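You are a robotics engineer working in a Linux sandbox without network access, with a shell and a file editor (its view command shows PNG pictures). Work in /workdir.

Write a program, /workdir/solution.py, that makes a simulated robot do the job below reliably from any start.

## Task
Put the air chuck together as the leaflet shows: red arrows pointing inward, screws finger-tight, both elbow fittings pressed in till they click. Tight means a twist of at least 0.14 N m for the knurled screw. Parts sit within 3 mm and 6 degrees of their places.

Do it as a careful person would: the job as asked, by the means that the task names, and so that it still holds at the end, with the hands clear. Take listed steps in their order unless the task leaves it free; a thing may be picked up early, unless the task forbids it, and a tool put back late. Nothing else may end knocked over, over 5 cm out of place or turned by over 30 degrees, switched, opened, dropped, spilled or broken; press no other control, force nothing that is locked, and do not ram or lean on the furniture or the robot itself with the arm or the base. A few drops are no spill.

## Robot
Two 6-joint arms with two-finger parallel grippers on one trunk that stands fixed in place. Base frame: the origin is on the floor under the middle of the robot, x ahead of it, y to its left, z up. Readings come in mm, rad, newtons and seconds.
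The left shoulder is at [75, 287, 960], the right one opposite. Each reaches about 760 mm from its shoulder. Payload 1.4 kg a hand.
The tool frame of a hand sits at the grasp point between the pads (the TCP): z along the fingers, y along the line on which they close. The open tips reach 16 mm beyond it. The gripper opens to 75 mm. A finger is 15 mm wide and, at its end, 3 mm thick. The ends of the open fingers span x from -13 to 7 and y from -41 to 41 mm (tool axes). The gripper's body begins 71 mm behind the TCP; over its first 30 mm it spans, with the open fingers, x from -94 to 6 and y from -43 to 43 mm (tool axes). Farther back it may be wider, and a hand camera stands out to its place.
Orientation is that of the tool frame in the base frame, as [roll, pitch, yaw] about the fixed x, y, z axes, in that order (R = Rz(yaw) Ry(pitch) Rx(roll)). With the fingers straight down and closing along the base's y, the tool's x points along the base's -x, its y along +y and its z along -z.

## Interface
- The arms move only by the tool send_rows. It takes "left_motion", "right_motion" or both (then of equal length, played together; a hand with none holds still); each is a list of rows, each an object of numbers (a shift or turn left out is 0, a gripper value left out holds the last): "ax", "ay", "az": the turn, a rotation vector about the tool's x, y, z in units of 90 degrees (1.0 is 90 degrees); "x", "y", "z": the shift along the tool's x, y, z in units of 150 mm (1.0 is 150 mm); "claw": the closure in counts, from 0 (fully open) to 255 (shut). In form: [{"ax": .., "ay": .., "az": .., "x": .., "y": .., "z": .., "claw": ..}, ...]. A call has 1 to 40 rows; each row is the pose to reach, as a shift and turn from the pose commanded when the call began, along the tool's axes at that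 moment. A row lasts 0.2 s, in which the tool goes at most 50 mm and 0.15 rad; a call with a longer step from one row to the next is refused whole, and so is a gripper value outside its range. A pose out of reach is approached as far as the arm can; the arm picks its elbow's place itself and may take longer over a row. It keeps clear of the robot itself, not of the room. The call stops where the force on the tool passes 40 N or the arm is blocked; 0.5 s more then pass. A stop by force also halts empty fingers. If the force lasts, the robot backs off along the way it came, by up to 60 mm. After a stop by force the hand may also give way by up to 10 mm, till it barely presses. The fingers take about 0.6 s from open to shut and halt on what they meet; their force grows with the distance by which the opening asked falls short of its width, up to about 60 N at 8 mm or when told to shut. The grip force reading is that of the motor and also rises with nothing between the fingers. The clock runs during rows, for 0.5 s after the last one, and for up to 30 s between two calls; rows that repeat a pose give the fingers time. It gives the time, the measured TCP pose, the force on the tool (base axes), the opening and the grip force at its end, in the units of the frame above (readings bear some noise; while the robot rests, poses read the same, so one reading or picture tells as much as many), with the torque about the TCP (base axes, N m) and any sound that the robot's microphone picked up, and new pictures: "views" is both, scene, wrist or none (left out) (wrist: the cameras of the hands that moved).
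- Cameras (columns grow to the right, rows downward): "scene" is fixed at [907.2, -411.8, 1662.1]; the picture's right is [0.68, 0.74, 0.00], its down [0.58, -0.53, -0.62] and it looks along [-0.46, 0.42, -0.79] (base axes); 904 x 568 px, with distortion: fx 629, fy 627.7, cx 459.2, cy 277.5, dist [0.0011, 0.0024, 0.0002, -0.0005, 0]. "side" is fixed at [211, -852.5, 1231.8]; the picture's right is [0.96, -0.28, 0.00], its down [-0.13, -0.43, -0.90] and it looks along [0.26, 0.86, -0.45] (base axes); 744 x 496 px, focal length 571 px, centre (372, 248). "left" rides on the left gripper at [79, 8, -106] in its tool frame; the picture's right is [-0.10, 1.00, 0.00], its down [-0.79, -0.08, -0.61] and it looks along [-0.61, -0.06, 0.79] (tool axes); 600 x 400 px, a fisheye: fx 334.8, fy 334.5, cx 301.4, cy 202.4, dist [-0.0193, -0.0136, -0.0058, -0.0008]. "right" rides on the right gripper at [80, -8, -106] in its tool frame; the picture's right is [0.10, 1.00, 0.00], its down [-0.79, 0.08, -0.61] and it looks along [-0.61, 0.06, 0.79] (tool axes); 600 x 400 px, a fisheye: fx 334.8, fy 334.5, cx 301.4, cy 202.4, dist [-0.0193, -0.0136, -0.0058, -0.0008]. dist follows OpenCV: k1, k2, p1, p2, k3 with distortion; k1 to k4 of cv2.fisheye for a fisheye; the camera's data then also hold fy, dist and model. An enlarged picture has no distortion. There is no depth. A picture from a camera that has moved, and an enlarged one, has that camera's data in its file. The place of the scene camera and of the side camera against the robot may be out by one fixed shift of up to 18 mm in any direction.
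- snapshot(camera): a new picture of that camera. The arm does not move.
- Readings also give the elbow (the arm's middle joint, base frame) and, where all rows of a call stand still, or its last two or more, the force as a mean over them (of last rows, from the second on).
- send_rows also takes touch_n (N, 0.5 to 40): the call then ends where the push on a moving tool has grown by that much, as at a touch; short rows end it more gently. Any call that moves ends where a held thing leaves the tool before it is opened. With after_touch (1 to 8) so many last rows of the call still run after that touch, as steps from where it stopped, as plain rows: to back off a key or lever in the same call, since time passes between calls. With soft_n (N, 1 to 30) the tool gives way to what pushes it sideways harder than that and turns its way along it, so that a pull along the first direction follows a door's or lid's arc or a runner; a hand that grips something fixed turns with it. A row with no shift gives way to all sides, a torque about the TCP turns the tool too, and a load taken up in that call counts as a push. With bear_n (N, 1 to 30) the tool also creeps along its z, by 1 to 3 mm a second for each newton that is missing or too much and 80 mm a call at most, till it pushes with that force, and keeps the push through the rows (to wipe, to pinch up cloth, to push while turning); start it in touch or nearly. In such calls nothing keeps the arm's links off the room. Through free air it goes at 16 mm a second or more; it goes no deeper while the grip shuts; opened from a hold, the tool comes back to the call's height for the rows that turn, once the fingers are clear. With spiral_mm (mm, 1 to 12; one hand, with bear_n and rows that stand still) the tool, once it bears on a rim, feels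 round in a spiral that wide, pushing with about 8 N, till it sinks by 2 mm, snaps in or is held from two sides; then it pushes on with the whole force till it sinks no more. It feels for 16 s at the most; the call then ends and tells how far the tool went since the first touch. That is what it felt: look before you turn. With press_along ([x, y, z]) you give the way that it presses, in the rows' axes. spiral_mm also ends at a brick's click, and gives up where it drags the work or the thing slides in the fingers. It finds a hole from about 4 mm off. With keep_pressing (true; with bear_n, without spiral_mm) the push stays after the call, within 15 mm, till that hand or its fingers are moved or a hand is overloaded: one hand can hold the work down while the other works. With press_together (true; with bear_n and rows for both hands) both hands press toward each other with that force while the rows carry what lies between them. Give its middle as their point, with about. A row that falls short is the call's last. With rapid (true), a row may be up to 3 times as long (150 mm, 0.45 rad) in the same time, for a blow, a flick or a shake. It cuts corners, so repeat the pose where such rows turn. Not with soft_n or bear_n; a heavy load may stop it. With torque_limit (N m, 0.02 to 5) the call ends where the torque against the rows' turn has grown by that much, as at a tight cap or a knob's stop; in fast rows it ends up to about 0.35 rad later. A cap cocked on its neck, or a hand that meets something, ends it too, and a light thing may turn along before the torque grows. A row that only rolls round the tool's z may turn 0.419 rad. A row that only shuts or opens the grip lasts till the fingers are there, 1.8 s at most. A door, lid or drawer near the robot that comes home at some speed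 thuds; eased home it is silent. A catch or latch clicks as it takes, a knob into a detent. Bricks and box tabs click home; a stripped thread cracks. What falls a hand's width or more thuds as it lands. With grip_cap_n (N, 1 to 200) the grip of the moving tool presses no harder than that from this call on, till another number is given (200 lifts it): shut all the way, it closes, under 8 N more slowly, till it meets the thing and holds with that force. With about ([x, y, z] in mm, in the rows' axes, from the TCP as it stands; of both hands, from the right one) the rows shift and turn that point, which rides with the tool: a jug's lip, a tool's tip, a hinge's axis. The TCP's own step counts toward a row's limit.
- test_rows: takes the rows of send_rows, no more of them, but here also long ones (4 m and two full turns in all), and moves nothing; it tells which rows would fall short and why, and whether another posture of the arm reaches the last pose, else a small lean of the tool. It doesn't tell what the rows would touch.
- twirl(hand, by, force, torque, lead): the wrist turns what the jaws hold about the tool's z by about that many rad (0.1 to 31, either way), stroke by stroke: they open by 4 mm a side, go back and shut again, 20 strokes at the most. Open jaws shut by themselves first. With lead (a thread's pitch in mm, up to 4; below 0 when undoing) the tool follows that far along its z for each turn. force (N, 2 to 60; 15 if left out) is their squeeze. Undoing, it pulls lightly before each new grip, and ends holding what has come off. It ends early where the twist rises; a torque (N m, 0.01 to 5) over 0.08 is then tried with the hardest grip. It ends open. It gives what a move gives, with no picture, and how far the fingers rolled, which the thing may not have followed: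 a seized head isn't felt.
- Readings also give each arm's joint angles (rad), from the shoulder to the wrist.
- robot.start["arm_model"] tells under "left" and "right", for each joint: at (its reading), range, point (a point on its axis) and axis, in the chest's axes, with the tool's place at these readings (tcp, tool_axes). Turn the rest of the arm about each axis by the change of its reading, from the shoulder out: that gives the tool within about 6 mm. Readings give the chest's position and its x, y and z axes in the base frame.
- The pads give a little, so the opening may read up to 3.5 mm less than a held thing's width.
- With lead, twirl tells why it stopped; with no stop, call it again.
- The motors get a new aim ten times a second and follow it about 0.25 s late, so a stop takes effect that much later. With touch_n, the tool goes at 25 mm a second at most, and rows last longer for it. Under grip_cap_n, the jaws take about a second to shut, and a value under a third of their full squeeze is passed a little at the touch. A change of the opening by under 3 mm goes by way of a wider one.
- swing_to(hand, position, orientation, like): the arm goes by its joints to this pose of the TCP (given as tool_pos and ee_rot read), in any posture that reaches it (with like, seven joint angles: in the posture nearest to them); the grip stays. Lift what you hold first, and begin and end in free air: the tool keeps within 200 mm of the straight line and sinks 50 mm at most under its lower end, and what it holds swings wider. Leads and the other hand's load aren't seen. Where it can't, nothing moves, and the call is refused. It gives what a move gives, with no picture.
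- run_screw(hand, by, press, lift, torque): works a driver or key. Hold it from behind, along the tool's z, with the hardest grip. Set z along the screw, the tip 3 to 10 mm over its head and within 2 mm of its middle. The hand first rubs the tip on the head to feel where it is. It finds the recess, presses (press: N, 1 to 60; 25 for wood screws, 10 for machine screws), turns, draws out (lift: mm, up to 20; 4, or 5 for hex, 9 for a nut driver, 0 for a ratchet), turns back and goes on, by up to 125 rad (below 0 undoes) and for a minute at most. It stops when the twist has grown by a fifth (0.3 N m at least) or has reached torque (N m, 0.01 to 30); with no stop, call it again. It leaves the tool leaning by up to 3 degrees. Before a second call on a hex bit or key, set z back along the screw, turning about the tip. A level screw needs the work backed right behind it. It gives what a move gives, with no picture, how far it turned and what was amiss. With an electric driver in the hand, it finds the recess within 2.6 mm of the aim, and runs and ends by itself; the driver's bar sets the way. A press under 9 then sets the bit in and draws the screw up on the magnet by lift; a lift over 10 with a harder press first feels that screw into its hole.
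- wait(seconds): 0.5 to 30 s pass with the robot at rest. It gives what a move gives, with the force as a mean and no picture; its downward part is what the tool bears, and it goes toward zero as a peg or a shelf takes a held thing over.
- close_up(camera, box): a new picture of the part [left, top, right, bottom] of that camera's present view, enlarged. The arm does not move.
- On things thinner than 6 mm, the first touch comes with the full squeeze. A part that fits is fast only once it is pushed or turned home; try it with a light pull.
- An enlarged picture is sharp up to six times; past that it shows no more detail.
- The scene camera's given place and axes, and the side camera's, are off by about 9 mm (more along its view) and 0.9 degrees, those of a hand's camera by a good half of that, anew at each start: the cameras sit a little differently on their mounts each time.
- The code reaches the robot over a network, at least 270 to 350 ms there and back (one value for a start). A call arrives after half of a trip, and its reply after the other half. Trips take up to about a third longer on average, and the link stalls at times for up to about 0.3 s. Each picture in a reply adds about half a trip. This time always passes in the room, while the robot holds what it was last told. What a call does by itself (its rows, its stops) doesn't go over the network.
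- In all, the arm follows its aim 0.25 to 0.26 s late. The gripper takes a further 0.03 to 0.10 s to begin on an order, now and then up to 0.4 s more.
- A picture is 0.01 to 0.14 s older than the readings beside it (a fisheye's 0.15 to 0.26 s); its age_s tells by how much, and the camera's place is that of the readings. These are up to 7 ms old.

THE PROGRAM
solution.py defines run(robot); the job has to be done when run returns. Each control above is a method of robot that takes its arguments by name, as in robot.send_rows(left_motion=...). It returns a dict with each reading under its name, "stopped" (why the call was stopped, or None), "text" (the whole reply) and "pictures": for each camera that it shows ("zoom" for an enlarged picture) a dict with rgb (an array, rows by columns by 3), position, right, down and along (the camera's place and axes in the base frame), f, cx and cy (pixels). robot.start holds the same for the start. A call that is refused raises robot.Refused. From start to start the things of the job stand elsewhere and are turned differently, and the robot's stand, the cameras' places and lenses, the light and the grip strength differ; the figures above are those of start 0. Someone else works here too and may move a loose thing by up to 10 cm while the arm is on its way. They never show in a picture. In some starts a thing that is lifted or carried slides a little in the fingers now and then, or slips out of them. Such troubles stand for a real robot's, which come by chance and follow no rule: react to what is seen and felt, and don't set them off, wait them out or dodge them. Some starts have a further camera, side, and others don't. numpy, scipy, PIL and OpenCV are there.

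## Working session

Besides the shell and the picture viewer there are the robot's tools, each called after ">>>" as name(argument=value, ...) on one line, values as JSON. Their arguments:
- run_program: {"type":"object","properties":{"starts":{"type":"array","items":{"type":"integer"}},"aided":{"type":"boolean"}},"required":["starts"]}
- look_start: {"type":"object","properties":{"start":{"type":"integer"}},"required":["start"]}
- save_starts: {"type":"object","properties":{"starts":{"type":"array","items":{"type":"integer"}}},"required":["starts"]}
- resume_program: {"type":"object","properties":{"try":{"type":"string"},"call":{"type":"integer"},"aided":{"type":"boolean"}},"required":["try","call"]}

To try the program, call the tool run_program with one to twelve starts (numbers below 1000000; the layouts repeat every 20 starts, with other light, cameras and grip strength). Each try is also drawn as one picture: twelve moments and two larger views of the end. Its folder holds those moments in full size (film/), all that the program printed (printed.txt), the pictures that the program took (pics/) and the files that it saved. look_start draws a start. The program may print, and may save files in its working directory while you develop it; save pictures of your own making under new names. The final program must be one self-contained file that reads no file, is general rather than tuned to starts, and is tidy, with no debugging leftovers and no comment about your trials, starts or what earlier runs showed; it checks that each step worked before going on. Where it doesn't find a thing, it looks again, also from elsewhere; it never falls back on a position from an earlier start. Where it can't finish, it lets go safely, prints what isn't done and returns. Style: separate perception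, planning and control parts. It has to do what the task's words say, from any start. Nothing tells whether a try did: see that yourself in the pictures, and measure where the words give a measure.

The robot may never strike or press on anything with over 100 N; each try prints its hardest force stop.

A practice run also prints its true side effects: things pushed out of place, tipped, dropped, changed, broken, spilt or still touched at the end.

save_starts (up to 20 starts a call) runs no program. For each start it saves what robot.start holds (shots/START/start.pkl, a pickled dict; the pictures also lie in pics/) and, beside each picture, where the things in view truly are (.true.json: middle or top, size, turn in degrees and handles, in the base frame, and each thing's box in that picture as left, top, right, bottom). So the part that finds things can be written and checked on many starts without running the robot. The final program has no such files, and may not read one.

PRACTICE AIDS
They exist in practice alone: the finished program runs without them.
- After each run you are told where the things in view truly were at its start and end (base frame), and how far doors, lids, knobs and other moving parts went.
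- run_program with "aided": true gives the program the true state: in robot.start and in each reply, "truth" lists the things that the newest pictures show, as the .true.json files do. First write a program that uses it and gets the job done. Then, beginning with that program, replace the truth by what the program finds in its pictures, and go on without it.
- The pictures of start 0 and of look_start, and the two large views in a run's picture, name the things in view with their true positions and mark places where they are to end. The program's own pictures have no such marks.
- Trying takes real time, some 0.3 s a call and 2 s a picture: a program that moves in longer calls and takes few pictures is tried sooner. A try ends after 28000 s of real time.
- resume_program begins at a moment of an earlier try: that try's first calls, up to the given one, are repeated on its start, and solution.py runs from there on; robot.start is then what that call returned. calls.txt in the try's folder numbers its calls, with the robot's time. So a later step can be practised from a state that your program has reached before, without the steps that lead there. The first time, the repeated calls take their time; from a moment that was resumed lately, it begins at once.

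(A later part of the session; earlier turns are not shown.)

```bash
cd /workdir; cat src/e_kinds.py src/e_plan.py
```

```text
# ======================================================================================
# The kinds of part: how each is recognised, held and seated
# ======================================================================================

TRAY, RAILS = Body.BENCH + 18, Body.BENCH + 14


class Hold:
    """Where the point tip of the fingers goes on an upright part, their heading, and its width between them.

    short is how far above its seat the part must be let go, because the fingers are in the way. With snug, the part
    is lowered that far short of its seat and then pushed that way against a wall. A hold that is unsure is avoided.
    """

    def __init__(self, point, heading, width, tip=FINGERTIP, short=0.0, snug=(0, 0, 0), unsure=False):
        self.point, self.heading, self.width = np.array(point, float), heading, width
        self.tip, self.short, self.snug, self.unsure = tip, short, np.array(snug, float), unsure

    def spans(self, opening):
        """Whether shut fingers with this opening have the part between them."""
        return abs(opening + 1 - self.width) < 3.5


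class Kind:
    """A kind of part.

    colour shows at the marks. period is the turn (degrees) after which it is the same, 0 if it is round; decoy is a
    turn after which it looks nearly the same. level is the height at which it is laid out. depth is how far it sinks
    into its seat, and of that it takes force or turning for the last proud mm. weight and squeeze are in N. tumbles
    are the turns (degrees about x and y) by which it may come to rest otherwise than upright. foot is the middle of
    what enters the seat.
    """

    def __init__(self, name, shape, colour, marks, holds, level, depth, weight, period=0, decoy=0, proud=0, squeeze=200,
                 tumbles=(), foot=(0, 0, 0)):
        self.name, self.shape, self.colour, self.marks = name, shape, colour, np.array(marks, float)
        self.holds, self.level, self.depth, self.weight = holds, level, depth, weight
        self.period, self.decoy, self.proud, self.squeeze, self.foot = period, decoy, proud, squeeze, foot
        self.points = np.vstack([shape.edges(eye)[0] for eye in 300 * np.array([[1, 1, 1], [-1, -1, -1], [1, -1, 0.1]])])
        turns = [pose(R=rot(np.array([*turn, 0]) * DEG)) for turn in tumbles]
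        self.tumbles = [shifted(T, -apply(T, shape.middle) * [1, 1, 0] - UP * apply(T, self.points)[:, 2].min()) for T in turns]

    @property
    def big(self):
        return self.shape.radius > 40

    @property
    def grain(self):
        return 4.0 if self.big else 1.5

    @property
    def plain(self):
        """The share of its edges from which a fit leaves no doubt."""
        return 0.72 if self.big or self is SCREW else 0.8

    def likenesses(self):
        """Turns about its axis that leave the part as it is."""
        return [flat(0, 0, 0, yaw) for yaw in np.arange(0, 360, self.period or (10 if self.big else 5))]

    def misfit(self, T, goal):
        """How far the part's middle (mm) and its turn (degrees) in the pose T are from the pose goal."""
        X, middle = inv(goal) @ T, self.shape.middle
        yaw = wrap(yaw_of(X), self.period) if self.period else 0
        return apply(X, middle) - middle, np.hypot(tilt_of(X), yaw)


SPRING = Kind('spring', Spring(), is_green, [(0, 0, 10)], [Hold((0, 0, 13), 0, 16)], TRAY, 4.8, 0.1, squeeze=25,
              tumbles=[(0, 90)])
PISTON = Kind('piston', Piston(), is_yellow, [(30, 0, 6), (-30, 0, 6)], [Hold((0, 0, 10.5), 0, 46)], Body.BENCH, 29, 3.4)
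SLIDE = Kind('slide', Slide(), is_red, [(-9, 0, 12.5)],
             [Hold((x, 0, 6), h, 16, snug=(2.2, 0, 0), unsure=True) for x in (-4, -12) for h in (0, 180)]
             + [Hold((0, -2.5 * a, 6.3), 90 * a, 52, FINGER_CORNER, 6.4, (1.2, 0, 0)) for a in (1, -1)],
             TRAY, 12.7, 0.7, period=360, decoy=180, tumbles=[(90, 0), (-90, 0), (180, 0)], foot=(17, 0, 0))
RING = Kind('ring', Ring(), is_red, [(74, 0, 6), (-74, 0, 6), (0, 74, 6), (0, -74, 6)],
            [Hold((-3, 73.5 * a, 1), 0, 5, FINGER_CORNER, 6, (0, 0.3 * a, 0)) for a in (1, -1)], RAILS, 6, 0.2, squeeze=40)
COVER = Kind('cover', Cover(), is_dark, [(25, 25, 10), (-25, -25, 10)],
             [Hold(yawed(h) @ [0, y, 4.5], h, 55) for h in range(-90, 90, 10) for y in (47.5, -47.5)],
             RAILS, 8, 4.3, period=180, decoy=90)
SCREW = Kind('screw', Screw(), is_dark, [(0, 0, 28)], [Hold((0, 0, 22), 0, 20)], TRAY - 12, 17, 0.3, proud=7,
             tumbles=[(0, 90), (0, 180)])
BLOCK = Kind('block', Block(), is_grey, [(0, 0, 22)], [Hold((0, 0, 11), 0, 12), Hold((0, 0, 11), 90, 24)],
             TRAY, 5, 0.4, period=180, tumbles=[(90, 0), (0, 90)])
ELBOW = Kind('elbow', Elbow(), is_white, [(0, 0, 22)],
             [Hold((0, 0, 9), 0, 14)] + [Hold((-5.75, 0, 12), h, 25.5, unsure=True) for h in (90, -90)],
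             TRAY, 11, 0.1, period=360, proud=5, tumbles=[(90, 0), (-90, 0)])
KINDS = [SPRING, SLIDE, RING, PISTON, COVER, SCREW, ELBOW, BLOCK]


class Thing:
    """One part and where it was last seen.

    It is handed if a hand has put it there, astray if it has fallen there, and fast if it can no longer be lifted.
    bumps are solids that fingers have come down on beside it.
    """

    def __init__(self, kind, T, share=0.0):
        self.kind, self.T, self.share = kind, T, share
        self.doubt = np.eye(3) * 9.0
        self.handed = self.astray = self.fast = False
        self.bumps = []

    @property
    def tumbled(self):
        return bool(tilt_of(self.T) > 35)

    @property
    def ground(self):
        """The height of the surface that it rests on, or that it sticks in."""
        if self.kind.proud and not self.tumbled:
            return self.T[2, 3] + (12 if self.kind is SCREW else 0)
        return apply(self.T, self.kind.points)[:, 2].min()

    @property
    def middle(self):
        return apply(self.T, self.kind.shape.middle)

    @property
    def solid(self):
        return self.kind.shape, self.T

    def update(self, fit, eye):
        """Takes in a new sighting, which says little about the distance from its camera."""
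        shape = self.kind.shape
        seen = apply(fit.T, shape.middle)
        error, ray = seen - self.middle, unit(seen - eye)
        doubt = 0.1 * np.eye(3) + np.outer(ray, ray) * (0.3 + shape.rough * norm(seen - eye) / shape.radius) ** 2
        moved = norm(np.cross(error, ray)) > 5 and error @ np.linalg.solve(self.doubt + doubt, error) > 16
        before = self.doubt + np.eye(3) * (100 if moved else 0.4)
        gain = before @ np.linalg.inv(before + doubt)
        self.T, self.doubt, self.share = shifted(fit.T, gain @ error - error), before - gain @ before, fit.share


# ======================================================================================
# Perception: finding loose parts
# ======================================================================================


def spots_in(kind, x0, x1, y0, y1, z):
    """A level grid of rows and columns that is fine enough to find a kind of part on it."""
    xs, ys = np.arange(x0, x1, kind.grain), np.arange(y0, y1, kind.grain)
    return (level_grid(xs, ys) + UP * z).reshape(len(ys), len(xs), 3)


def scan(view, kind, rest, spots, others=(), keep=6, alone=False):
    """Likely poses of a kind that lies like the pose rest, shifted to one of the spots and turned about the upright.

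    With alone, only patches of its colour that are not much larger than itself are tried.
    """
    shape, upright, spots = kind.shape, tilt_of(rest) < 10, spots.reshape(-1, 3)
    step, tile, turn = kind.grain, 48 if alone else 120, 20 if kind.big else 12
    scale = view.scale(spots.mean(0))
    shiny = not upright and kind in (SLIDE, BLOCK)
    gate = (kind.colour(cv2.blur(view.rgb, (3, 3)).astype(np.float32)) | shiny).astype(np.uint8)
    if alone:
        _, labels, stats, _ = cv2.connectedComponentsWithStats(gate)
        gate[(stats[:, 2:4].max(1) > 70 * scale)[labels]] = 0
    gate = cv2.dilate(gate, np.ones((2 * int(scale * step) + 3,) * 2))
    tiles, scored = np.floor(spots[:, :2] / tile) @ [1, 1000], []
    for shifts in (spots[tiles == k] for k in np.unique(tiles)):
        for yaw in np.arange(0, (kind.period if upright else 360) or 1, turn):
            T = flat(0, 0, 0, yaw) @ rest
            uv = view.project(apply(T, kind.marks) + shifts[:, None])
            at = np.clip(uv, 0, view.size - 1).astype(int)
            marked = shifts[(view.contains(uv) & (gate[at[..., 1], at[..., 0]] > 0)).mean(1) >= 0.5]
            if len(marked):
                centre = marked[len(marked) // 2]
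                score = score_places(view, shape, shifted(T, centre), marked - centre, step, others)
                scored += [(score[i], shifted(T, marked[i])) for i in np.argsort(-score)[:40:4] if score[i] > 0.06]
    return distinct(scored, shape.radius, keep, turn=181)


def fit_part(views, kind, T, prior, reach, others):
    """Fits a part's edges; a slide's fit counts for less where its arrow would show but no red does."""
    fit = fit_shape(views, kind.shape, T, prior, reach, others)
    arrow = apply(fit.T, kind.marks + UP * 0.2)
    for view in views if kind is SLIDE else ():
        faces = unit(view.camera[:3, 3] - arrow[0]) @ fit.T[:3, 2] > 0.25
        if faces and in_sight(view, arrow, [*view.blockers, *others])[0]:
            red = is_red(sample(view.rgb, view.project(arrow)[None]).astype(np.float32)).any()
            fit.share += (0.05 if red else -0.3) / len(views)
    return fit


def refine(view, kind, T, others=(), span=3.0, turn=10, height=2.0, lean=0.7):
    """The best fit of a resting thing near the pose T."""
    turns = kind.period or tilt_of(T) > 10
    yaws = np.arange(-turn, turn + 1, 5) if turns else [0]
    starts = search_shape(view, kind.shape, T, span, yaws, 2.0 if kind.big else 1.0, others)
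    if kind.decoy and turn:
        starts += [turned(S, S[:3, 2] * kind.decoy * DEG, apply(S, kind.shape.middle)) for S in starts]
    doubt = [6, 6, height], [lean, lean, 8 if turns else 0.01]
    fits = [fit_part([view], kind, S, prior_about(S, pose(S[:3, 3]), *doubt), 4 if kind.big else 2, others) for S in starts]
    return max(fits, key=lambda fit: fit.share)


def refine_askew(view, kind, fit, others):
    """A better fit, if there is one, of a thing that may lean on something."""
    for lean in (14, 7, 3.5) if fit.share > 0.25 else ():
        middle, fits = apply(fit.T, kind.shape.middle), [fit]
        for heading in range(0, 360, 60):
            S = turned(fit.T, yawed(heading)[0] * lean * DEG, middle)
            S = search_shape(view, kind.shape, S, 6 if kind.big else 2, step=2.0 if kind.big else 1.0, others=others)[0]
            fits.append(fit_part([view], kind, S, prior_about(S, pose(middle), 8, 6), 5 if kind.big else 2.5, others))
        best = max(fits, key=lambda f: f.share)
        fit = best if best.share > fit.share + 0.05 else fit
    return fit


def level_solid(z):
    """A table top at height z, as a solid."""
    return Slab(), pose((0, 0, z))


def prior_about(T, frame, shift, turn):
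    """Information on the pose T, from standard deviations along and about the axes of another frame."""
    X = inv(frame) @ T
    R = X[:3, :3]
    carry = np.block([[R, np.cross(X[:3, 3], R.T).T], [np.zeros((3, 3)), R]])
    return carry.T @ spread(shift, turn) @ carry


# ======================================================================================
# Planning: grips, clearances, view points and paths
# ======================================================================================


ARM_GAP = 24.0


def distances(points, solids, enough=30.0):
    """The distance of each point from (shape, pose) solids, up to enough."""
    least = np.full(len(points), float(enough))
    for shape, T in solids:
        P = apply(inv(T), points)
        near = np.linalg.norm(P - shape.middle, axis=1) < shape.radius + enough
        if near.any():
            least[near] = np.minimum(least[near], shape.distance(*P[near].T))
    return least


def clearance(points, solids, enough=30.0):
    return float(distances(points, solids, enough).min())


def arm_balls(model, q, width):
    """Centres and radii of balls that cover an arm from its elbow to its fingertips."""
    T, P, _ = model.linkage.frames(q + model.values[:6])
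    w = width / 2
    hand = [(0, w, 5), (0, -w, 5), (-15, w, -25), (-15, -w, -25), (-40, 30, -65), (-40, -30, -65), (-44, 0, -100),
            (-44, 0, -145), (85, 0, -112), (35, 0, -118)]
    centres = np.vstack([apply(T, hand), P[4], np.linspace(P[3], P[2], 5)])
    return centres, np.array([14, 14, 28, 28, 48, 48, 62, 50, 32, 25, 50, 50, 45, 45, 45, 50])


def balls_gap(a, b):
    return float(np.min(np.linalg.norm(a[0][:, None] - b[0], axis=2) - a[1][:, None] - b[1]))


def grip_pose(hold, tilt):
    """The tool's pose in the part's frame."""
    R = tool_turn(hold.heading, tilt)
    return pose(hold.point - R @ hold.tip, R)


class Grip:
    """One arm's way to hold a kind of part; T is the tool's pose in the part's frame."""

    def __init__(self, side, model, hold, tilt, hull):
        self.side, self.model, self.hold, self.tilt, self.hull = side, model, hold, tilt, hull
        self.T = grip_pose(hold, tilt)
        self.cost = 0.7 + 0.4 * np.sin(tilt * DEG) ** 2 + hold.unsure

    def resembles(self, other, within=8):
        return self.side == other.side and self.hold is other.hold and abs(self.tilt - other.tilt) <= within


def all_grips(models, kind, tilts):
    hulls = {(side, hold.width): Gripper(hold.width + 3.2).hull(model.mount)
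             for side, model in models.items() for hold in kind.holds}
    return [Grip(side, model, hold, tilt, hulls[side, hold.width])
            for side, model in models.items() for hold in kind.holds for tilt in tilts]


class Place:
    """Where a part lies or is to go, what stands round it, and how high the hand has to rise from there."""

    def __init__(self, kind, T, solids, rise, seat=False):
        self.poses = np.array([T @ turn for turn in kind.likenesses()])
        self.solids, self.rise, self.seat = solids, rise, seat

    def tool(self, grip, T):
        """The tool's pose here; where the fingers are meant to end on the chuck, a little above that."""
        return shifted(T @ grip.T, UP * (grip.hold.short + 4) * (self.seat and grip.hold.short > 0))

    def gap(self, tool, hull):
        return min(clearance(apply(shifted(tool, UP * z), hull), self.solids, 7) for z in (0, 10, 22))

    def stance(self, grip):
        """The best of the part's like poses for a grip, after how awkward it is."""
        down = self.poses[:, 2, :3] @ grip.T[:3, :3]
        reachable, best = [], (np.inf, None)
        for T in self.poses[(np.abs(down[:, 1]) < 0.45) & (down[:, 2] < -0.5)]:
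            tool = self.tool(grip, T)
            room = grip.model.room(tool)
            room = min(room, grip.model.room(shifted(tool, UP * self.rise * 0.7)) + 0.09) if room > 0.02 else room
            if room > 0.02:
                across = T[1, 3] * grip.model.linkage.sign < -110
                awkward = 0.1 * abs(tool[0, 1]) + abs(tool[2, 1]) + across
                reachable.append((0.7 - 0.7 * np.tanh(room / 0.3) + awkward, T, tool))
        for strain, T, tool in sorted(reachable, key=lambda r: r[0]):
            if strain < best[0] - 0.02:
                gap = self.gap(tool, grip.hull)
                cost = strain + 2 - 2 * np.tanh(gap / 3)
                if gap > 0.3 and cost < best[0]:
                    best = (cost, T)
        return best


class Stance:
    """The pose in which a grip takes or leaves a part at a place; there each finger opens by spare mm."""

    def __init__(self, place, grip):
        self.T = place.stance(grip)[1]
        spares = np.array([1.6, 2.7, 4, 5.5, 7])
        hulls = [Gripper(grip.hold.width + 2 * spare).hull(grip.model.mount) for spare in spares]
        gaps = np.array([place.gap(place.tool(grip, self.T), hull) for hull in hulls])
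        self.spare = spares[gaps >= np.minimum(gaps[0] - 0.3, spares - 1)].max()


class Move:
    """A grip that takes a part from one place to another; last tells whether that is its seat.

    The hand arrives as if it held the part by the grip as_if. If that is another, the part leans and is left to topple.
    """

    def __init__(self, kind, grip, start, end, as_if):
        self.grip, self.start, self.end, self.last = grip, Stance(start, grip), Stance(end, as_if), end.seat
        leaning = self.end.T @ as_if.T @ inv(grip.T)
        lows = [apply(T, kind.points)[:, 2].min() for T in (self.end.T, leaning)]
        self.arrival = shifted(leaning, UP * (lows[0] - lows[1]))


def plan_route(kind, grips, start, goal, spots, most, topple=0):
    """The first Move of the easiest way from the place start to goal, with up to most stops at spots; or None.

    At a stop, the part may be let go leaning by up to topple degrees.
    """
    own = np.array([grip.cost for grip in grips])
    first, last = (np.array([place.stance(grip)[0] for grip in grips]) for place in (start, goal))
    first += own
    k = np.argmin(first + last)
    best, least = (grips[k], start, goal, grips[k]), first[k] + last[k]
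    if least > 2.3 and spots and most and np.isfinite(first.min()):
        useful = np.isfinite(np.minimum(first, last)) | (most > 1)
        table = np.array([[spot.stance(grip)[0] if use else np.inf for grip, use in zip(grips, useful)] for spot in spots])
        lean = np.array([[abs(a.tilt - b.tilt) / 20 if a.resembles(b, topple) else np.inf for a in grips] for b in grips])
        arrive, onward = np.array([np.min(costs + lean, axis=1) for costs in table]), last
        for _ in range(most):
            via = arrive + np.min(table + own + onward, axis=1, keepdims=True)
            spot, k = np.unravel_index(np.argmin(via + first), via.shape)
            if via[spot, k] + first[k] < least:
                best, least = (grips[k], start, spots[spot], grips[np.argmin(table[spot] + lean[k])]), via[spot, k] + first[k]
            onward = via.min(0)
    say('route cost %.2f' % least)  #DBG
    return Move(kind, *best) if np.isfinite(least) else None


def plan_strokes(models, hold, T, solids):
    """The arm, tilt and the two headings between which a held screw at the pose T is turned farthest."""
    best = (0, None)
    for side, model in models.items():
        hull = Gripper(hold.width + 9).hull(model.mount)
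        for tilt in range(16, 53, 4):
            run = []
            for heading in range(130, -131, -5):
                tool = pose(T[:3, 3], yawed(heading)) @ grip_pose(hold, tilt)
                easy = model.room(tool) > 0.06
                run = run + [heading] if easy and clearance(apply(tool, hull), solids, 3) > 1.5 else []
                if len(run) - tilt / 20 > best[0]:
                    best = (len(run) - tilt / 20, (side, tilt, run[0], run[-1]))
    return best[1]


def look_pose(model, target, distance, heading, elevation, above=15):
    """The tool pose whose camera sees the target that many degrees above the picture's middle."""
    R = tool_turn(heading, 52.3 + above - elevation)
    way = yawed(heading) @ [np.cos(elevation * DEG), 0, -np.sin(elevation * DEG)]
    return pose(target - distance * way - R @ model.mount[:3, 3], R)


def share_shown(eye, shape, T, solids):
    """How much of a part's near side can be seen from the eye."""
    P = shape.edges(apply(inv(T), eye))[0]
    P = apply(T, P[::1 + len(P) // 80])
    own = unhidden(eye, P, [(shape, T)])
    return unhidden(eye, P[own], solids).sum() / max(own.sum(), 1)


def plan_look(model, shape, T, solids, other_arm, other_eye, shunned, ranges):
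    """The tool pose from which most of a part shows, if given then across another camera's line of sight."""
    target, best = apply(T, shape.middle), (0, None)
    hull = Gripper(75).hull(model.mount)[::3]
    for distance in ranges:
        for heading in range(-105, 106, 15):
            for elevation in (23, 33, 43, 53, 63, 73):
                tool = look_pose(model, target, distance, heading, elevation)
                eye = (tool @ model.mount)[:3, 3]
                merit = (260 / distance) ** 0.4 * (1 + elevation / 150)
                if other_eye is not None:
                    merit *= norm(np.cross(unit(eye - target), unit(other_eye - target)))
                if merit < best[0] or model.room(tool) < 0.08 or any(norm(eye - e) < 70 for e in shunned):
                    continue
                balls = arm_balls(model, model.joints(tool), 75)
                if balls_gap(balls, other_arm) > ARM_GAP + 2 and clearance(apply(tool, hull), solids) > 25:
                    merit *= share_shown(eye, shape, T, [*solids, (Gripper(75), tool)])
                    best = max(best, (merit, tool), key=lambda b: b[0])
    return best[1]


def plan_path(model, q0, q1, points, solids):
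    """Joint angles from q0 to q1, over an arch that is nowhere higher than it takes to keep points clear."""
    def gap(q):
        return clearance(apply(model.tool(q), points), solids)

    def at_height(q, z):
        T = model.tool(q)
        return model.reach(shifted(T, UP * (z - T[2, 3])))

    A, B = model.tool(q0), model.tool(q1)
    n = int(max(norm(A[:3, 3] - B[:3, 3]) / 20, np.abs(q1 - q0).max() / 0.1)) + 2
    ends, steps, line = [min(gap(q) - 1, 15) for q in (q0, q1)], np.arange(n), np.linspace(q0, q1, n)
    wanted = np.minimum(np.minimum(ends[0] + 4 * steps, ends[1] + 4 * steps[::-1]), 15)
    heights = np.linspace(A[2, 3], B[2, 3], n)
    for k in steps:
        while heights[k] < min(A[2, 3], B[2, 3]) + 140 and gap(at_height(line[k], heights[k])) < wanted[k]:
            heights[k] += 7
    heights = np.minimum(np.maximum.accumulate(heights), np.maximum.accumulate(heights[::-1])[::-1])
    heights = np.max(heights - 12 * np.maximum(np.abs(steps - steps[:, None]) - 1, 0), axis=1)
    up = [at_height(q0, z) for z in np.arange(A[2, 3], heights[0] - 1, 8)]
    down = [at_height(q1, z) for z in np.arange(B[2, 3], heights[-1] - 1, 8)][::-1]
    return np.array([q0, *up[1:], *map(at_height, line, heights), *down[:-1], q1])
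```

```bash
cd /workdir; cat src/f_hand.py
```

```text
# ======================================================================================
# Control: one arm with its gripper and camera
# ======================================================================================


class Failure(Exception):
    """A step did not work."""


class NotSeen(Failure):
    """A look gave nothing to go by."""


class Hopeless(Failure):
    """A step cannot work, however often it is tried."""


class Stopped(Failure):
    """A move ended before its last row."""


def claw_for(width):
    return float(np.clip(255 * (1 - width / 75), 0, 255))


def read_pose(reply, side):
    return pose(reply[side + '_tool_pos'], Rotation.from_euler('xyz', reply[side + '_ee_rot']).as_matrix())


def camera_pose(picture):
    axes = np.array([picture['right'], picture['down'], picture['along']]).T
    return pose(picture['position'], Rotation.from_matrix(axes).as_matrix())


def row_length(A, B):
    """The step between two poses, as a share of a long row."""
    d = untwist(inv(A) @ B)
    return max(norm(d[:3]) / 44, norm(d[3:]) / 0.135)


class Hand:
    """Sends joint aims as rows. The aims lead the joints by what their friction and the load take."""

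    STIFFNESS = np.array([80.0, 80, 80, 10, 10, 10])
    FRICTION = np.outer([-1, 1], [4.8, 14.5, 7.5, 7.8, 10.2, 6.5]) * 1e-3

    def __init__(self, robot, side):
        self.robot, self.side, self.other = robot, side, None
        picture = robot.start['pictures'][side]
        self.lens = {k: picture[k] for k in ('f', 'fy', 'cx', 'cy', 'dist')}
        self.frame = np.array(picture['rgb'].shape[1::-1])
        self.model = ArmModel(side, inv(read_pose(robot.start, side)) @ camera_pose(picture))
        self.linkage = self.model.linkage
        self.take(robot.start)
        self.aim = self.linkage.inverse(read_pose(robot.start, side))
        self.leads = self.FRICTION.copy()
        self.way = np.zeros(6)
        self.fix = np.eye(4)
        self.load = None
        self.shut = self.adrift = False
        self.heard = ''

    def take(self, reply):
        """Joint angles from the coarse joint readings and the finer pose reading together."""
        q, read = np.delete(reply[self.side + '_joint angles'], 2), read_pose(reply, self.side)
        T = self.linkage.forward(q)
        J, W = self.linkage.jacobian(q, T[:3, 3]), spread(0.08, 0.07)
        error = np.r_[read[:3, 3] - T[:3, 3], rotvec(read @ inv(T))]
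        self.q = q + np.linalg.solve(J.T @ W @ J + np.eye(6) / 0.0007 ** 2, J.T @ W @ error)
        self.width = reply[self.side + '_grip_width']

    @property
    def strain(self):
        return self.aim - self.q

    @property
    def T(self):
        """The tool's pose: the arm's model, with the correction from the last sight of the chuck."""
        return self.fix @ self.model.tool(self.q, self.strain)

    @property
    def camera(self):
        return self.T @ self.model.mount

    @property
    def carried(self):
        """The pose of the part in the fingers; load holds it in the tool's frame."""
        return self.T @ self.load.T

    @property
    def foot(self):
        """The carried part's foot, in the tool's frame."""
        return apply(self.load.T, self.load.kind.foot)

    def short_of(self, T):
        """The way from the carried part's foot to where it would be in the pose T."""
        return apply(T, self.load.kind.foot) - apply(self.T, self.foot)

    @property
    def solids(self):
        return [(Gripper(self.width), self.T)] + ([(self.load.kind.shape, self.carried)] if self.load else [])

    @property
    def balls(self):
        return arm_balls(self.model, self.q, self.width)

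    def joints(self, T):
        return self.model.joints(inv(self.fix) @ T, self.strain)

    def order(self, control, **arguments):
        """Calls a control of the robot and takes in its readings."""
        try:
            reply = control(**arguments)
        except self.robot.Refused as refusal:
            raise Failure(str(refusal)) from None
        self.take(reply)
        self.other.take(reply)
        self.heard += str(reply.get('heard', ''))
        return reply

    def rows(self, aims):
        """The aims with as many between them as it takes to make no row too long."""
        rows = [self.aim]
        for aim in aims:
            for n in range(2, 99):
                steps = np.linspace(rows[-1], aim, n)
                poses = [self.linkage.forward(q) for q in steps]
                if max(map(row_length, poses, poses[1:])) < 1.03:
                    break
            rows += list(steps[1:])
        return rows[1:]

    def play(self, aims, width=None, **options):
        """Runs joint aims, one a row unless a step is too long. Raises Stopped where the arm stops short."""
        if self.adrift:
            self.anchor()
        rows = self.rows(aims)
        self.shut = self.shut if width is None else width == 0
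        for first in range(0, len(rows), 40):
            base, motion = inv(self.linkage.forward(self.aim)), []
            for q in rows[first:first + 40]:
                step = untwist(base @ self.linkage.forward(q)) / np.repeat([150, np.pi / 2], 3)
                motion.append(dict(zip(('x', 'y', 'z', 'ax', 'ay', 'az'), map(float, step))))
                if width is not None:
                    motion[-1]['claw'] = claw_for(width)
            reply = self.order(self.robot.send_rows, **{self.side + '_motion': motion}, **options)
            self.aim = np.array(q)
            if reply['stopped'] or 'out of reach' in reply['text']:
                self.aim, self.way, self.adrift, self.other.adrift = self.q.copy(), np.zeros(6), True, True
                raise Stopped(reply['stopped'] or f'the {self.side} arm fell short')
        return reply

    def anchor(self):
        """Makes the aim the commanded pose again; a stop of either hand, or a row that falls short, changes that."""
        T = self.linkage.forward(self.aim)
        before = self.q  #DBG
        try:
            reply = self.order(self.robot.swing_to, hand=self.side, position=T[:3, 3].tolist(),
                               orientation=Rotation.from_matrix(T[:3, :3]).as_euler('xyz').tolist(),
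                               like=np.insert(self.aim, 2, 0).tolist())
        except Failure:
            say('ANCHOR refused', self.side, traceback.format_exc().splitlines()[-1])  #DBG
            return
        say('ANCHOR', self.side, (self.q - before) * 1e3)  #DBG
        self.adrift = bool(reply['stopped'])

    def effort(self, q, force, point, torque=(0, 0, 0)):
        """The lead with which the tool exerts a force (N) at a point of its own frame, and a torque (N m)."""
        J = self.linkage.jacobian(q, apply(self.linkage.forward(q), point))
        return (J[:3].T @ force / 1000 + J[3:].T @ torque) / self.STIFFNESS

    def lead(self, q, way):
        """The lead that bears the load and takes the share way of each joint's friction."""
        lead = self.leads.mean(0) + way * (self.leads[1] - self.leads[0]) / 2
        return lead + self.effort(q, UP * self.load.kind.weight, self.load.middle) if self.load else lead

    def resting_lead(self, q, way):
        return self.lead(q, np.where(way < 0, -1, 1) * [0.65, 0.35, 0.35, 0.35, 0.4, 0.4])

    def learn(self, target, moved):
        """Corrects the leads of the joints that have just moved by what they fell short."""
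        for j in np.flatnonzero(moved):
            k = int(self.way[j] > 0)
            change = np.clip(0.6 * (target[j] - self.q[j]), -0.006, 0.006)
            self.leads[k, j] += change
            self.leads[1 - k, j] += change * (0.5 if 0 < j < 4 else -0.5)
        middle, half = self.leads.mean(0), (self.leads[1] - self.leads[0]) / 2
        half = np.clip(half, 0.55 * self.FRICTION[1], 1.45 * self.FRICTION[1])
        self.leads = np.clip(middle, -0.009, 0.009) + np.outer([-1, 1], half)

    def paced(self, path, pace):
        """The path cut into rows that gather speed and lose it gently."""
        poses = [self.linkage.forward(q) for q in path]
        at = np.r_[0, np.cumsum([row_length(A, B) + 1e-6 for A, B in zip(poses, poses[1:])])]
        marks = [0.0]
        while marks[-1] < at[-1]:
            marks.append(marks[-1] + min(pace, 0.12 + 0.8 * marks[-1], 0.03 + 0.4 * (at[-1] - marks[-1])))
        return np.array([np.interp(marks[1:], at, joint) for joint in np.transpose(path)]).T

    def follow(self, path, width=None, pace=0.85, free=True):
        """Goes along a path of joint angles and comes to rest at its end."""
        last, aims, run = self.q, [], np.zeros(6)
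        for q in self.paced([self.q, *path], pace):
            self.way = np.clip(self.way + (q - last) / 0.001, -1, 1)
            run = np.where((q - last) * run < 0, 0, run) + q - last
            aims.append(q + self.lead(q, self.way))
            last = q
        self.play(aims + [aims[-1]] * 2 + [last + self.resting_lead(last, self.way)], width)
        say('   follow', self.side, 'err', (self.q - last) * 1e3, 'way', self.way, 'run', run * 1e3)  #DBG
        TRACE.append(dict(side=self.side, q=self.q, target=last, aim=aims[-1], way=self.way, run=run, free=free, pace=pace, load=self.load and self.load.kind.name, lead=self.lead(last, self.way) - self.leads.mean(0) - self.way * (self.leads[1] - self.leads[0]) / 2))  #DBG
        short = norm((self.linkage.forward(self.q) - self.linkage.forward(last))[:3, 3])
        if short > 25:
            self.relax()
            raise Stopped(f'the {self.side} hand is held up')
        if free:
            self.learn(last, np.abs(run) > 0.004)
            self.adrift |= short > 7

    def line(self, T, level_first=0.5):
        """Joint angles along a line to the tool pose T, of which the level shift and the turn come first."""
        A, q = self.T, self.joints(T)
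        strain = self.resting_lead(q, np.where(np.abs(q - self.q) > 0.004, q - self.q, self.way))
        shift, turn = T[:3, 3] - A[:3, 3], rotvec(T @ inv(A))
        path = []
        for u in np.linspace(0, 1, int(norm(shift) / 4 + norm(turn) / 0.05) + 3)[1:]:
            v = min(u / level_first, 1)
            B = pose(A[:3, 3] + shift * [v, v, u], rot(turn * v) @ A[:3, :3])
            path.append(self.model.reach(inv(self.fix) @ B, self.strain + (strain - self.strain) * v))
        return path

    def move(self, T, width=None, pace=0.3, free=True):
        self.follow(self.line(T), width, pace, free)

    def poise(self, T, width=None):
        """Moves to the pose T, and again as long as the fingertips are well off their place."""
        for _ in range(5):
            off = apply(self.T, FINGERTIP) - apply(T, FINGERTIP)
            say('  poise', off)  #DBG
            if norm(off[:2]) < 2.5 and -2.2 < off[2] < 3:
                return
            self.move(T, width, pace=0.2)

    def rise(self, height, width=None):
        self.move(shifted(self.T, UP * height), width, free=False)

    def nudge(self, step, free=True):
        """Turns only those joints for which step is not zero."""
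        moved, target = step != 0, self.q + step
        self.way = np.where(moved, np.sign(step), self.way)
        ramp = [self.q + step * u + self.lead(target, self.way) for u in (0, 0.5, 1, 1, 1)]
        self.play([np.where(moved, aim, self.aim) for aim in ramp + [target + self.resting_lead(target, self.way)]])
        say('   nudge', step * 1e3, 'err', (self.q - target) * 1e3)  #DBG
        self.learn(target, moved & free)

    def relax(self):
        """Takes all pressure off, where the tool is."""
        rest = self.q + self.resting_lead(self.q, self.way)
        self.play(list(np.linspace(self.aim, rest, 3 + int(np.abs(rest - self.aim).max() / 0.05))[1:]))

    def press(self, point, force, sway=0.0, shift=np.zeros(3), aside=np.zeros(3)):
        """Pushes a point of the tool down, swaying round with a level force so that it finds its way.

        The aim also moves on by shift, and the force aside is added. Ends still pushing.
        """
        q, aims = self.q, []
        step = self.joints(shifted(self.T, shift)) - self.joints(self.T)
        self.way = np.tanh(step / 0.004)
        self.way[1] = 1
        ramp = int(max(3, norm(shift) / 3, force / 2.5))
        for k in range(1, ramp + (13 if sway else 3)):
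            u, level = min(k / ramp, 1), sway * np.clip((k - ramp + 1) / 3, 0, 1) * (k < ramp + 11)
            F = np.array([level * np.cos(k * np.pi / 4), level * np.sin(k * np.pi / 4), -force * u]) + aside * u
            at = q + step * u
            aims.append(at + self.lead(at, self.way) + self.effort(at, F, point, UP * level * 0.06 * (-1) ** (k // 2)))
        return self.play(aims)

    def wring(self, path, force, pace, **options):
        """Follows a path that turns a fixed thing clockwise, pushing it down; returns the twist read at its end (N m)."""
        last, aims = self.q, []
        for q in self.paced([self.q, *path], pace):
            self.way = np.clip(self.way + (q - last) / 0.001, -1, 1)
            aims.append(q + self.lead(q, self.way) + self.effort(q, -UP * force, FINGERTIP))
            last = q
        return self.play(aims + [aims[-1]] * 2, **options)[self.side + '_torque'][2]

    def set_jaws(self, width, force=200):
        return self.play([self.aim] * 2, width, grip_cap_n=force)

    def picture(self, points, margin=6):
        """An enlarged picture that takes in these points."""
        X = apply(inv(self.camera), points)
        r = np.hypot(X[:, 0], X[:, 1])
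        angle = np.minimum(np.arctan2(r, X[:, 2]), 1.2)
        bent = angle * np.polyval([*self.lens['dist'][::-1], 1], angle ** 2) / np.maximum(r, 1e-6)
        uv = X[:, :2] * bent[:, None] * [self.lens['f'], self.lens['fy']] + [self.lens['cx'], self.lens['cy']]
        low, high = np.maximum(uv.min(0) - margin, [90, 0]), np.minimum(uv.max(0) + margin, self.frame - [90, 0])
        if np.any(high - low < 20):
            raise NotSeen('the place to look at is out of sight')
        try:
            return self.robot.close_up(camera=self.side, box=[int(v) for v in (*low, *high)])['pictures']['zoom']
        except self.robot.Refused as refusal:
            raise NotSeen(str(refusal)) from None
```

```bash
cd /workdir; cat src/g_cell.py
```

```text
# ======================================================================================
# The work cell: both hands, what is known of the bench, and the ways to look and to travel
# ======================================================================================

BODY = Body()


def ring_of_points(centre, radius, heights=(0,)):
    a = np.arange(12) * np.pi / 6
    return np.vstack([centre + np.c_[radius * np.cos(a), radius * np.sin(a), np.full(12, z)] for z in heights])


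class Cell:
    def __init__(self, robot):
        self.left, self.right = self.hands = Hand(robot, 'left'), Hand(robot, 'right')
        self.left.other, self.right.other = self.right, self.left
        self.body = flat(560, 0, 804)
        self.loose, self.fitted, self.missing = [], [], []

    def hand(self, side):
        return self.left if side == 'left' else self.right

    @property
    def models(self):
        return {hand.side: hand.model for hand in self.hands}

    def level(self, z):
        return self.body[2, 3] + z

    def solids(self, but=None):
        """Everything known on the bench."""
        return [(BODY, self.body)] + [thing.solid for thing in self.fitted + self.loose if thing is not but]

    def trays_round(self, shape, T):
        """A solid that stands for the trays, which may be anywhere but close to this part."""
        half = shape.radius + 13
        return Slab(half, half), pose((*apply(T, shape.middle)[:2], self.level(TRAY)))

    def miss(self, thing):
        self.loose.remove(thing)
        self.missing.append(thing)

    # ---- travelling

    def travel(self, hand, T, width=None, first=True):
        """Takes the tool to the pose T over everything on the bench; the other arm makes way if need be."""
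        hand.fix = np.eye(4)
        points = Gripper(hand.width if width is None else width).hull(hand.model.mount)[::2]
        if hand.load:
            points = np.vstack([points, apply(hand.load.T, hand.load.kind.shape.edges(np.full(3, 300.0))[0])])
        solids = self.solids() + [level_solid(self.level(TRAY))]
        path = plan_path(hand.model, hand.q, hand.model.reach(T, hand.strain), points, solids)
        say(' path gap', *['%.0f' % clearance(apply(hand.model.tool(q), points), solids) for q in (path[0], path[-1])], '%.0f' % min(clearance(apply(hand.model.tool(q), points), solids) for q in path))  #DBG
        gaps = [balls_gap(arm_balls(hand.model, q, 75), hand.other.balls) for q in path[::2]]
        if first and not hand.other.load and (min(gaps) < min(gaps[0] - 3, ARM_GAP) or gaps[-1] < ARM_GAP):
            self.park(hand.other, first=False)
        hand.follow(path[1:], width, 0.5 if hand.load else 0.85)

    def park(self, hand, first=True):
        if norm(hand.T[:3, 3] - self.lookout(hand)[:3, 3]) > 25 or hand.width < 70:
            self.travel(hand, self.lookout(hand), 75, first)

    def lookout(self, hand, out=330, aside=300, tilt=12):
        return pose((out, aside * hand.linkage.sign, self.level(156)), tool_turn(0, tilt))

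    # ---- looking

    def view(self, hand, points):
        return View(hand.picture(points), hand.camera, hand.solids[:1] + hand.other.solids[:1])

    def register(self, hand, centre, radius, extra=()):
        """A view of the chuck round a point; the chuck's edges in it tell where the camera truly is."""
        view = self.view(hand, ring_of_points(centre, radius, (-0.3 * radius, 0.3 * radius)))
        covers = [thing for thing in self.fitted if thing.kind is COVER]
        chuck = Group([(BODY, np.eye(4))] + [(COVER.shape, inv(self.body) @ thing.T) for thing in covers])
        others = [thing.solid for thing in self.fitted if thing.kind is not COVER] + list(extra)
        others += hand.solids[1:] + hand.other.solids[1:]
        prior = prior_about(self.body, pose(centre), 2.0, 0.4)
        fit = fit_shape(view, chuck, self.body, prior, 2.5, others)
        if fit.share < 0.68:
            starts = search_shape(view, chuck, self.body, 10, (0,), 1.0, others, level=False)
            fits = [fit_shape(view, chuck, self.body, prior / 4, 4, others, T) for T in starts]
            fit = max([fit, *fits], key=lambda f: f.share)
        correction = self.body @ inv(fit.T)
        say('  register', hand.side, 'share %.2f' % fit.share, fit.count, 'corr', apply(correction, centre) - centre, rotvec(correction) / DEG)  #DBG
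        if fit.share > 0.5 and fit.count * fit.share > 28:
            hand.fix = correction @ hand.fix
            view.camera = hand.camera
            view.blockers = hand.solids[:1] + hand.other.solids[:1]
            view.chuck = (chuck, self.body)  #DBG
            return view
        shot('register', view, [(chuck, fit.T)], others)  #DBG
        raise NotSeen('the chuck is not recognised')

    def watch(self, watcher, shape, T, across=None, shunned=(), ranges=(210, 260, 320)):
        """Puts a hand's camera where it sees a part, if given then across the line of sight from another eye."""
        solids = self.solids() + watcher.other.solids[:1] + [self.trays_round(shape, T)]
        centres, radii = watcher.other.balls
        swept = np.vstack([centres + UP * z for z in (-15, 15, 45)]), np.tile(radii, 3)
        tool = plan_look(watcher.model, shape, T, solids, swept, across, shunned, ranges)
        if tool is None:
            raise NotSeen('there is no place to watch from')
        say(' watch from', tool[:3, 3], heading_of(tool), 180 - tilt_of(tool))  #DBG
        self.travel(watcher, tool, 75)

    def sights(self, hand, thing):
        """Two views of a thing in the chuck: from where the cameras are if they see it, or else from new places."""
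        shape, views, eyes = thing.kind.shape, [], []
        for tries, looker in enumerate([hand, hand.other, hand, hand, hand.other, hand]):
            try:
                if tries > 1:
                    self.park(looker.other)
                    self.watch(looker, shape, thing.T, views[0].camera[:3, 3] if views else None, eyes)
                eye, seen = looker.camera[:3, 3], apply(inv(looker.camera), thing.middle)
                hiding = self.solids(thing) + hand.solids + hand.other.solids
                if tries > 1 or (norm(seen[:2]) < 0.55 * seen[2] < 190 and share_shown(eye, shape, thing.T, hiding) > 0.6):
                    eyes.append(eye)
                    views.append(self.register(looker, thing.middle, max(shape.radius + 14, 65), [thing.solid]))
            except NotSeen:
                continue
            if len(views) == 2:
                break
        if not views:
            raise NotSeen(f'the {thing.kind.name} cannot be looked at')
        return views

    # ---- calibration

    def sight_fingers(self, hand, calibration):
        """Finds where the camera sits on the hand from its own fingers."""
        T, info, mount = np.eye(4), spread(8, 0.5), hand.model.mount
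        for width, span in ((75, 8), (25, 0)):
            hand.set_jaws(width)
            corners = [(0, -width / 2 - 22, 20), (0, width / 2 + 22, 20), (7, 0, -30), (16, 0, 32)]
            view = View(hand.picture(apply(hand.T, corners)), mount)
            offsets = {(a * 0.7 - c * 0.6, b, a * 0.6 + c * 0.8) for a in (-span, 0, span) for b in (-span, 0, span)
                       for c in (-span, 0, span)}
            fit = max((fit_shape(view, Fingertips(width), T, info, 2 + span / 2, start=shifted(T, d)) for d in offsets),
                      key=lambda f: f.share)
            say('tips', hand.side, width, fit.share, untwist(fit.T) * [1, 1, 1, 57, 57, 57])  #DBG
            if fit.share < 0.7:
                return False
            T, info = fit.T, info + fit.info
        calibration.add_seat(hand.side, inv(T) @ mount, info)
        return True

    def sight_body(self, hand, calibration, span):
        """Adds a sighting of the chuck body, which may be span mm off its supposed place."""
        view = self.view(hand, ring_of_points(apply(self.body, (-10, 0, 0)), 85 + span / 2, (0, -35)))
        wide = span > 30
        starts = search_shape(view, BODY, self.body, span, range(-12, 13, 3) if wide else (-2, 0, 2), 4 if wide else 2,
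                              keep=5 if wide else 3)
        fit = max((fit_shape(view, BODY, T, spread(15, 4), 8 if wide else 4) for T in starts), key=lambda f: f.share)
        say('body', hand.side, 'share %.2f' % fit.share, fit.count, 'off', untwist(inv(self.body) @ fit.T) * [1, 1, 1, 57, 57, 57])  #DBG
        if fit.share < 0.68:
            shot('body', view, [(BODY, fit.T)])  #DBG
            return False
        calibration.add(hand.side, hand.q, hand.strain, inv(fit.T) @ view.camera, fit.info)
        self.body = calibration.body
        return True

    def calibrate(self):
        """Finds the chuck body, and from several sides of it the errors of both arms."""
        calibration = Calibration(self.models, self.body[:3, 3])
        for hand in self.hands:
            hand.follow([hand.joints(self.lookout(hand, 380, 300, 0))], 75)
        stations = [(260, -30, 40, 10), (220, -85, 25, 10), (220, 12, 28, 10), (170, -30, 22, 0), (200, -55, 38, 15),
                    (300, -5, 30, 0), (260, -60, 30, 15), (240, -15, 35, 15), (200, -45, 28, 10)]
        for hand in self.hands:
            for aside in (300, 380, 220):
                if self.sight_fingers(hand, calibration):
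                    break
                self.travel(hand, self.lookout(hand, 420, aside, 10))
            else:
                raise Failure(f'the {hand.side} camera does not find its fingers')
            sightings = 0
            for distance, heading, elevation, above in stations:
                T = look_pose(hand.model, self.body[:3, 3], distance, heading * hand.linkage.sign, elevation, above)
                if sightings < 6 and hand.model.room(T) > 0.02:
                    self.travel(hand, T, 75)
                    sightings += self.sight_body(hand, calibration, 18 if sightings else 80)
            if sightings < 4:
                raise Failure('the chuck body is not found')
            self.park(hand)
        say('calibrated', calibration.place, *[h.model.values * np.r_[[1e3] * 18, 1, 1, 1, 1e3, 1e3, 1e3] for h in self.hands], sep='\n')  #DBG


# ======================================================================================
# Finding the loose parts, as they are laid out or wherever they have got to
# ======================================================================================


class Finder:
    STATIONS = [(330, 300, 12), (380, 220, 20), (360, 380, 8)]

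    def __init__(self, cell):
        self.cell = cell

    def rivals(self, kind):
        """The solids of the known things that could be taken for a part of this kind; only springs are green."""
        return [t.solid for t in self.cell.fitted + self.cell.loose if kind is not SPRING or t.kind is SPRING]

    def is_new(self, view, kind, fit):
        """Whether a fit is good, and not that of a thing which is known already."""
        if kind.big:
            return fit.share > 0.45 and fit.count > 40
        known, eye, middle = self.rivals(kind), view.camera[:3, 3], apply(fit.T, [kind.shape.middle])
        twins = [solid for solid in known if solid[0] is kind.shape]
        apart = clearance(middle, known) > 1 and unhidden(eye, middle + 40 * unit(middle - eye), twins)[0]
        return fit.share > 0.6 and fit.count > 40 and apart and in_sight(view, middle, known)[0]

    def is_possible(self, view, kind, fit):
        """Whether a new find shows edges all round, and does not lie deep in the chuck or the bench."""
        solids = self.rivals(kind) + [(BODY, self.cell.body), level_solid(self.cell.level(Body.BENCH - 8))]
        sunk = distances(apply(fit.T, kind.points), solids) < -4
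        return self.is_new(view, kind, fit) and fit.least > 0.65 * kind.plain - 0.05 and sunk.mean() < 0.15

    def laid_out(self, view, kind, area):
        """Fits of a kind that stands as it is laid out, within area (x0, x1, y0, y1)."""
        support = [level_solid(self.cell.level(TRAY if kind is SCREW else kind.level) - 1)]
        spots = spots_in(kind, *area, self.cell.level(kind.level))
        poses = scan(view, kind, np.eye(4), spots, support, 3 if kind.big else 8, alone=not kind.big)
        return sorted((refine(view, kind, T, support) for T in poses), key=lambda fit: -fit.share)

    def survey(self, hand, kinds, station=STATIONS[0]):
        """Looks over one half of the bench and notes the parts of these kinds that stand there as laid out."""
        cell, sign = self.cell, hand.linkage.sign
        cell.travel(hand, cell.lookout(hand, *station), 75)
        across = sorted((90 * sign, 540 * sign))
        view = cell.view(hand, [(x, y, cell.level(TRAY)) for x in (320, 740) for y in across])
        for kind in kinds:
            cell.loose = [t for t in cell.loose if t.kind is not kind or t.T[1, 3] * sign < 0 or t.handed or t.astray]
            for fit in self.laid_out(view, kind, (320, 740 if kind.big else 530, *across)):
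                if self.is_new(view, kind, fit) and clearance(apply(fit.T, kind.marks), cell.solids()) > 4:
                    cell.loose.append(Thing(kind, fit.T, fit.share))
        say('survey', *[(t.kind.name, round(t.share, 2), *t.T[:3, 3].round().tolist(), round(float(yaw_of(t.T)))) for t in cell.loose])  #DBG
        shot('survey', view, [t.solid for t in cell.loose])  #DBG

    def resting_spots(self, kind, area):
        """A grid over the area at the height where a part would come to rest: on the chuck, or about on the bench."""
        cell = self.cell
        spots = spots_in(kind, *area, 0)
        chuck = [(BODY, cell.body)] + [thing.solid for thing in cell.fitted if thing.kind in (PISTON, COVER)]
        heights = np.full(spots.shape[:2], cell.level(Body.BENCH + 9))
        for z in map(cell.level, (Body.FLOOR, Body.MANIFOLD, -23, Body.NOTCH, 0, 10)):
            heights[distances(spots.reshape(-1, 3) + UP * (z - 1), chuck).reshape(heights.shape) < 0] = z
        size = 2 * int((kind.shape.radius if kind.big else 7) / kind.grain) + 3
        heights = cv2.morphologyEx(heights, cv2.MORPH_CLOSE, cv2.getStructuringElement(cv2.MORPH_ELLIPSE, (size, size)))
        return (spots + UP * heights[..., None]).reshape(-1, 3)

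    def settle(self, view, kind, T):
        """The best fit of a part that shows in the pose T, but may lie on a higher or a lower surface."""
        sight = apply(T, kind.shape.middle) - view.camera[:3, 3]
        fits = [refine(view, kind, shifted(T, sight / sight[2] * z), self.cell.solids(), 2, 5, 4, 2) for z in (-9, 0, 9)]
        return max(fits, key=lambda fit: fit.share + fit.least)

    def candidates(self, view, kind, area):
        """Fits of a part that may lie anyhow within the area, the best first."""
        cell, spots, fits = self.cell, self.resting_spots(kind, area), []
        spots = spots[distances(spots + UP * 6, self.rivals(kind)) > 0]

        def best(fits):
            new = [fit for fit in fits if self.is_possible(view, kind, fit)]
            return sorted(new, key=lambda fit: 0.2 * (tilt_of(fit.T) > 10) - fit.share - fit.least)

        for rest in [np.eye(4), *kind.tumbles]:
            fits += [self.settle(view, kind, T) for T in scan(view, kind, rest, spots, keep=3)]
            if any(fit.share > kind.plain and fit.least > kind.plain - 0.15 for fit in best(fits)):
                return best(fits)
        fits = sorted((fit for fit in fits if fit.count > 40), key=lambda fit: -fit.share - fit.least)[:3]
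        fits += [refine_askew(view, kind, fit, cell.solids()) for fit in fits]
        return best(fits + (self.laid_out(view, kind, area)[:4] if kind.proud else []))

    def confirm(self, hand, kind, fit):
        """Looks at a find from another side; returns the thing if it shows there too."""
        cell, eye = self.cell, hand.camera[:3, 3]
        thing = Thing(kind, fit.T)
        sight = unit(eye - thing.middle)
        thing.doubt, thing.astray = np.eye(3) + 400 * np.outer(sight, sight), True
        cell.watch(hand, kind.shape, thing.T, eye)
        view = cell.view(hand, ring_of_points(thing.middle, kind.shape.radius + 22, (-22, 22)))
        others = cell.solids() + [level_solid(thing.ground - 1)] * (kind is SCREW)
        starts = [shifted(thing.T, sight * d) for d in range(-28, 29, 4)]
        starts = [T for T in starts if apply(T, kind.points)[:, 2].min() > cell.level(Body.BENCH - 6)] or starts
        fit = max((refine(view, kind, T, others, 2, 0, 4, 4) for T in starts), key=lambda f: f.share + f.least)
        if fit.share < kind.plain:
            fit = refine_askew(view, kind, fit, others)
        say(' confirm %.2f/%.2f' % (fit.share, fit.least), fit.count, apply(fit.T, kind.shape.middle), fit.T[:3, 2], 'moved', apply(fit.T, kind.shape.middle) - thing.middle)  #DBG
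        shot('confirm', view, [(kind.shape, fit.T)], others)  #DBG
        thing.update(fit, view.camera[:3, 3])
        return thing if self.is_possible(view, kind, fit) and fit.share > kind.plain - 0.12 else None

    def seek(self, kind, centre, spans=(70, 120, 120, 170)):
        """Looks for a part round a point, from a new place for each span; returns whether it is found."""
        cell, eyes = self.cell, []
        hand = cell.left if centre[1] > 0 else cell.right
        target = self.resting_spots(BLOCK, (centre[0], centre[0] + 1, centre[1], centre[1] + 1))[0]
        for span in spans:
            try:
                cell.park(hand.other)
                cell.watch(hand, BLOCK.shape, pose(target), None, eyes, (290, 350))
                eyes.append(hand.camera[:3, 3])
                view = cell.view(hand, ring_of_points(target, span + kind.shape.radius))
                fits = self.candidates(view, kind, np.repeat(centre[:2], 2) + [-span, span, -span, span])
                say('seek', kind.name, centre, span, *['%.2f/%.2f %s %s' % (f.share, f.least, apply(f.T, kind.shape.middle).round(), f.T[:3, 2]) for f in fits[:3]])  #DBG
                shot('seek', view, [(kind.shape, f.T) for f in fits[:3]], cell.solids()); VIEWS[-1].update(kind=kind.name, at=centre, span=span, state=snap_state(cell))  #DBG
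                thing = self.confirm(hand, kind, fits[0]) if fits else None
            except NotSeen:
                thing = None
            if thing:
                cell.loose.append(thing)
                return True
            hand = hand.other if abs(centre[1]) < 160 else hand
        return False

    def trace(self, thing):
        """Finds a thing again that is no longer where it was."""
        cell, count = self.cell, len(self.cell.loose)
        if not (thing.handed or thing.astray):
            hand = cell.left if thing.T[1, 3] > 0 else cell.right
            self.survey(hand, [thing.kind])
        if len(cell.loose) <= count:
            self.seek(thing.kind, thing.middle)

    def find(self, kind):
        """The loose parts of a kind; if none is known, the whole bench is searched."""
        cell = self.cell

        def known():
            return [thing for thing in cell.loose if thing.kind is kind]

        for station in self.STATIONS:
            for hand in cell.hands:
                if not known():
                    self.survey(hand, [kind], station)
        for y in (0, 200, -200, 400, -400):
            for x in (cell.body[0, 3], 380, 700):
                if not known():
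                    self.seek(kind, np.array([x, y, 0]), (110,))
        if not known():
            raise Hopeless(f'no loose {kind.name} is found')
        return known()
```

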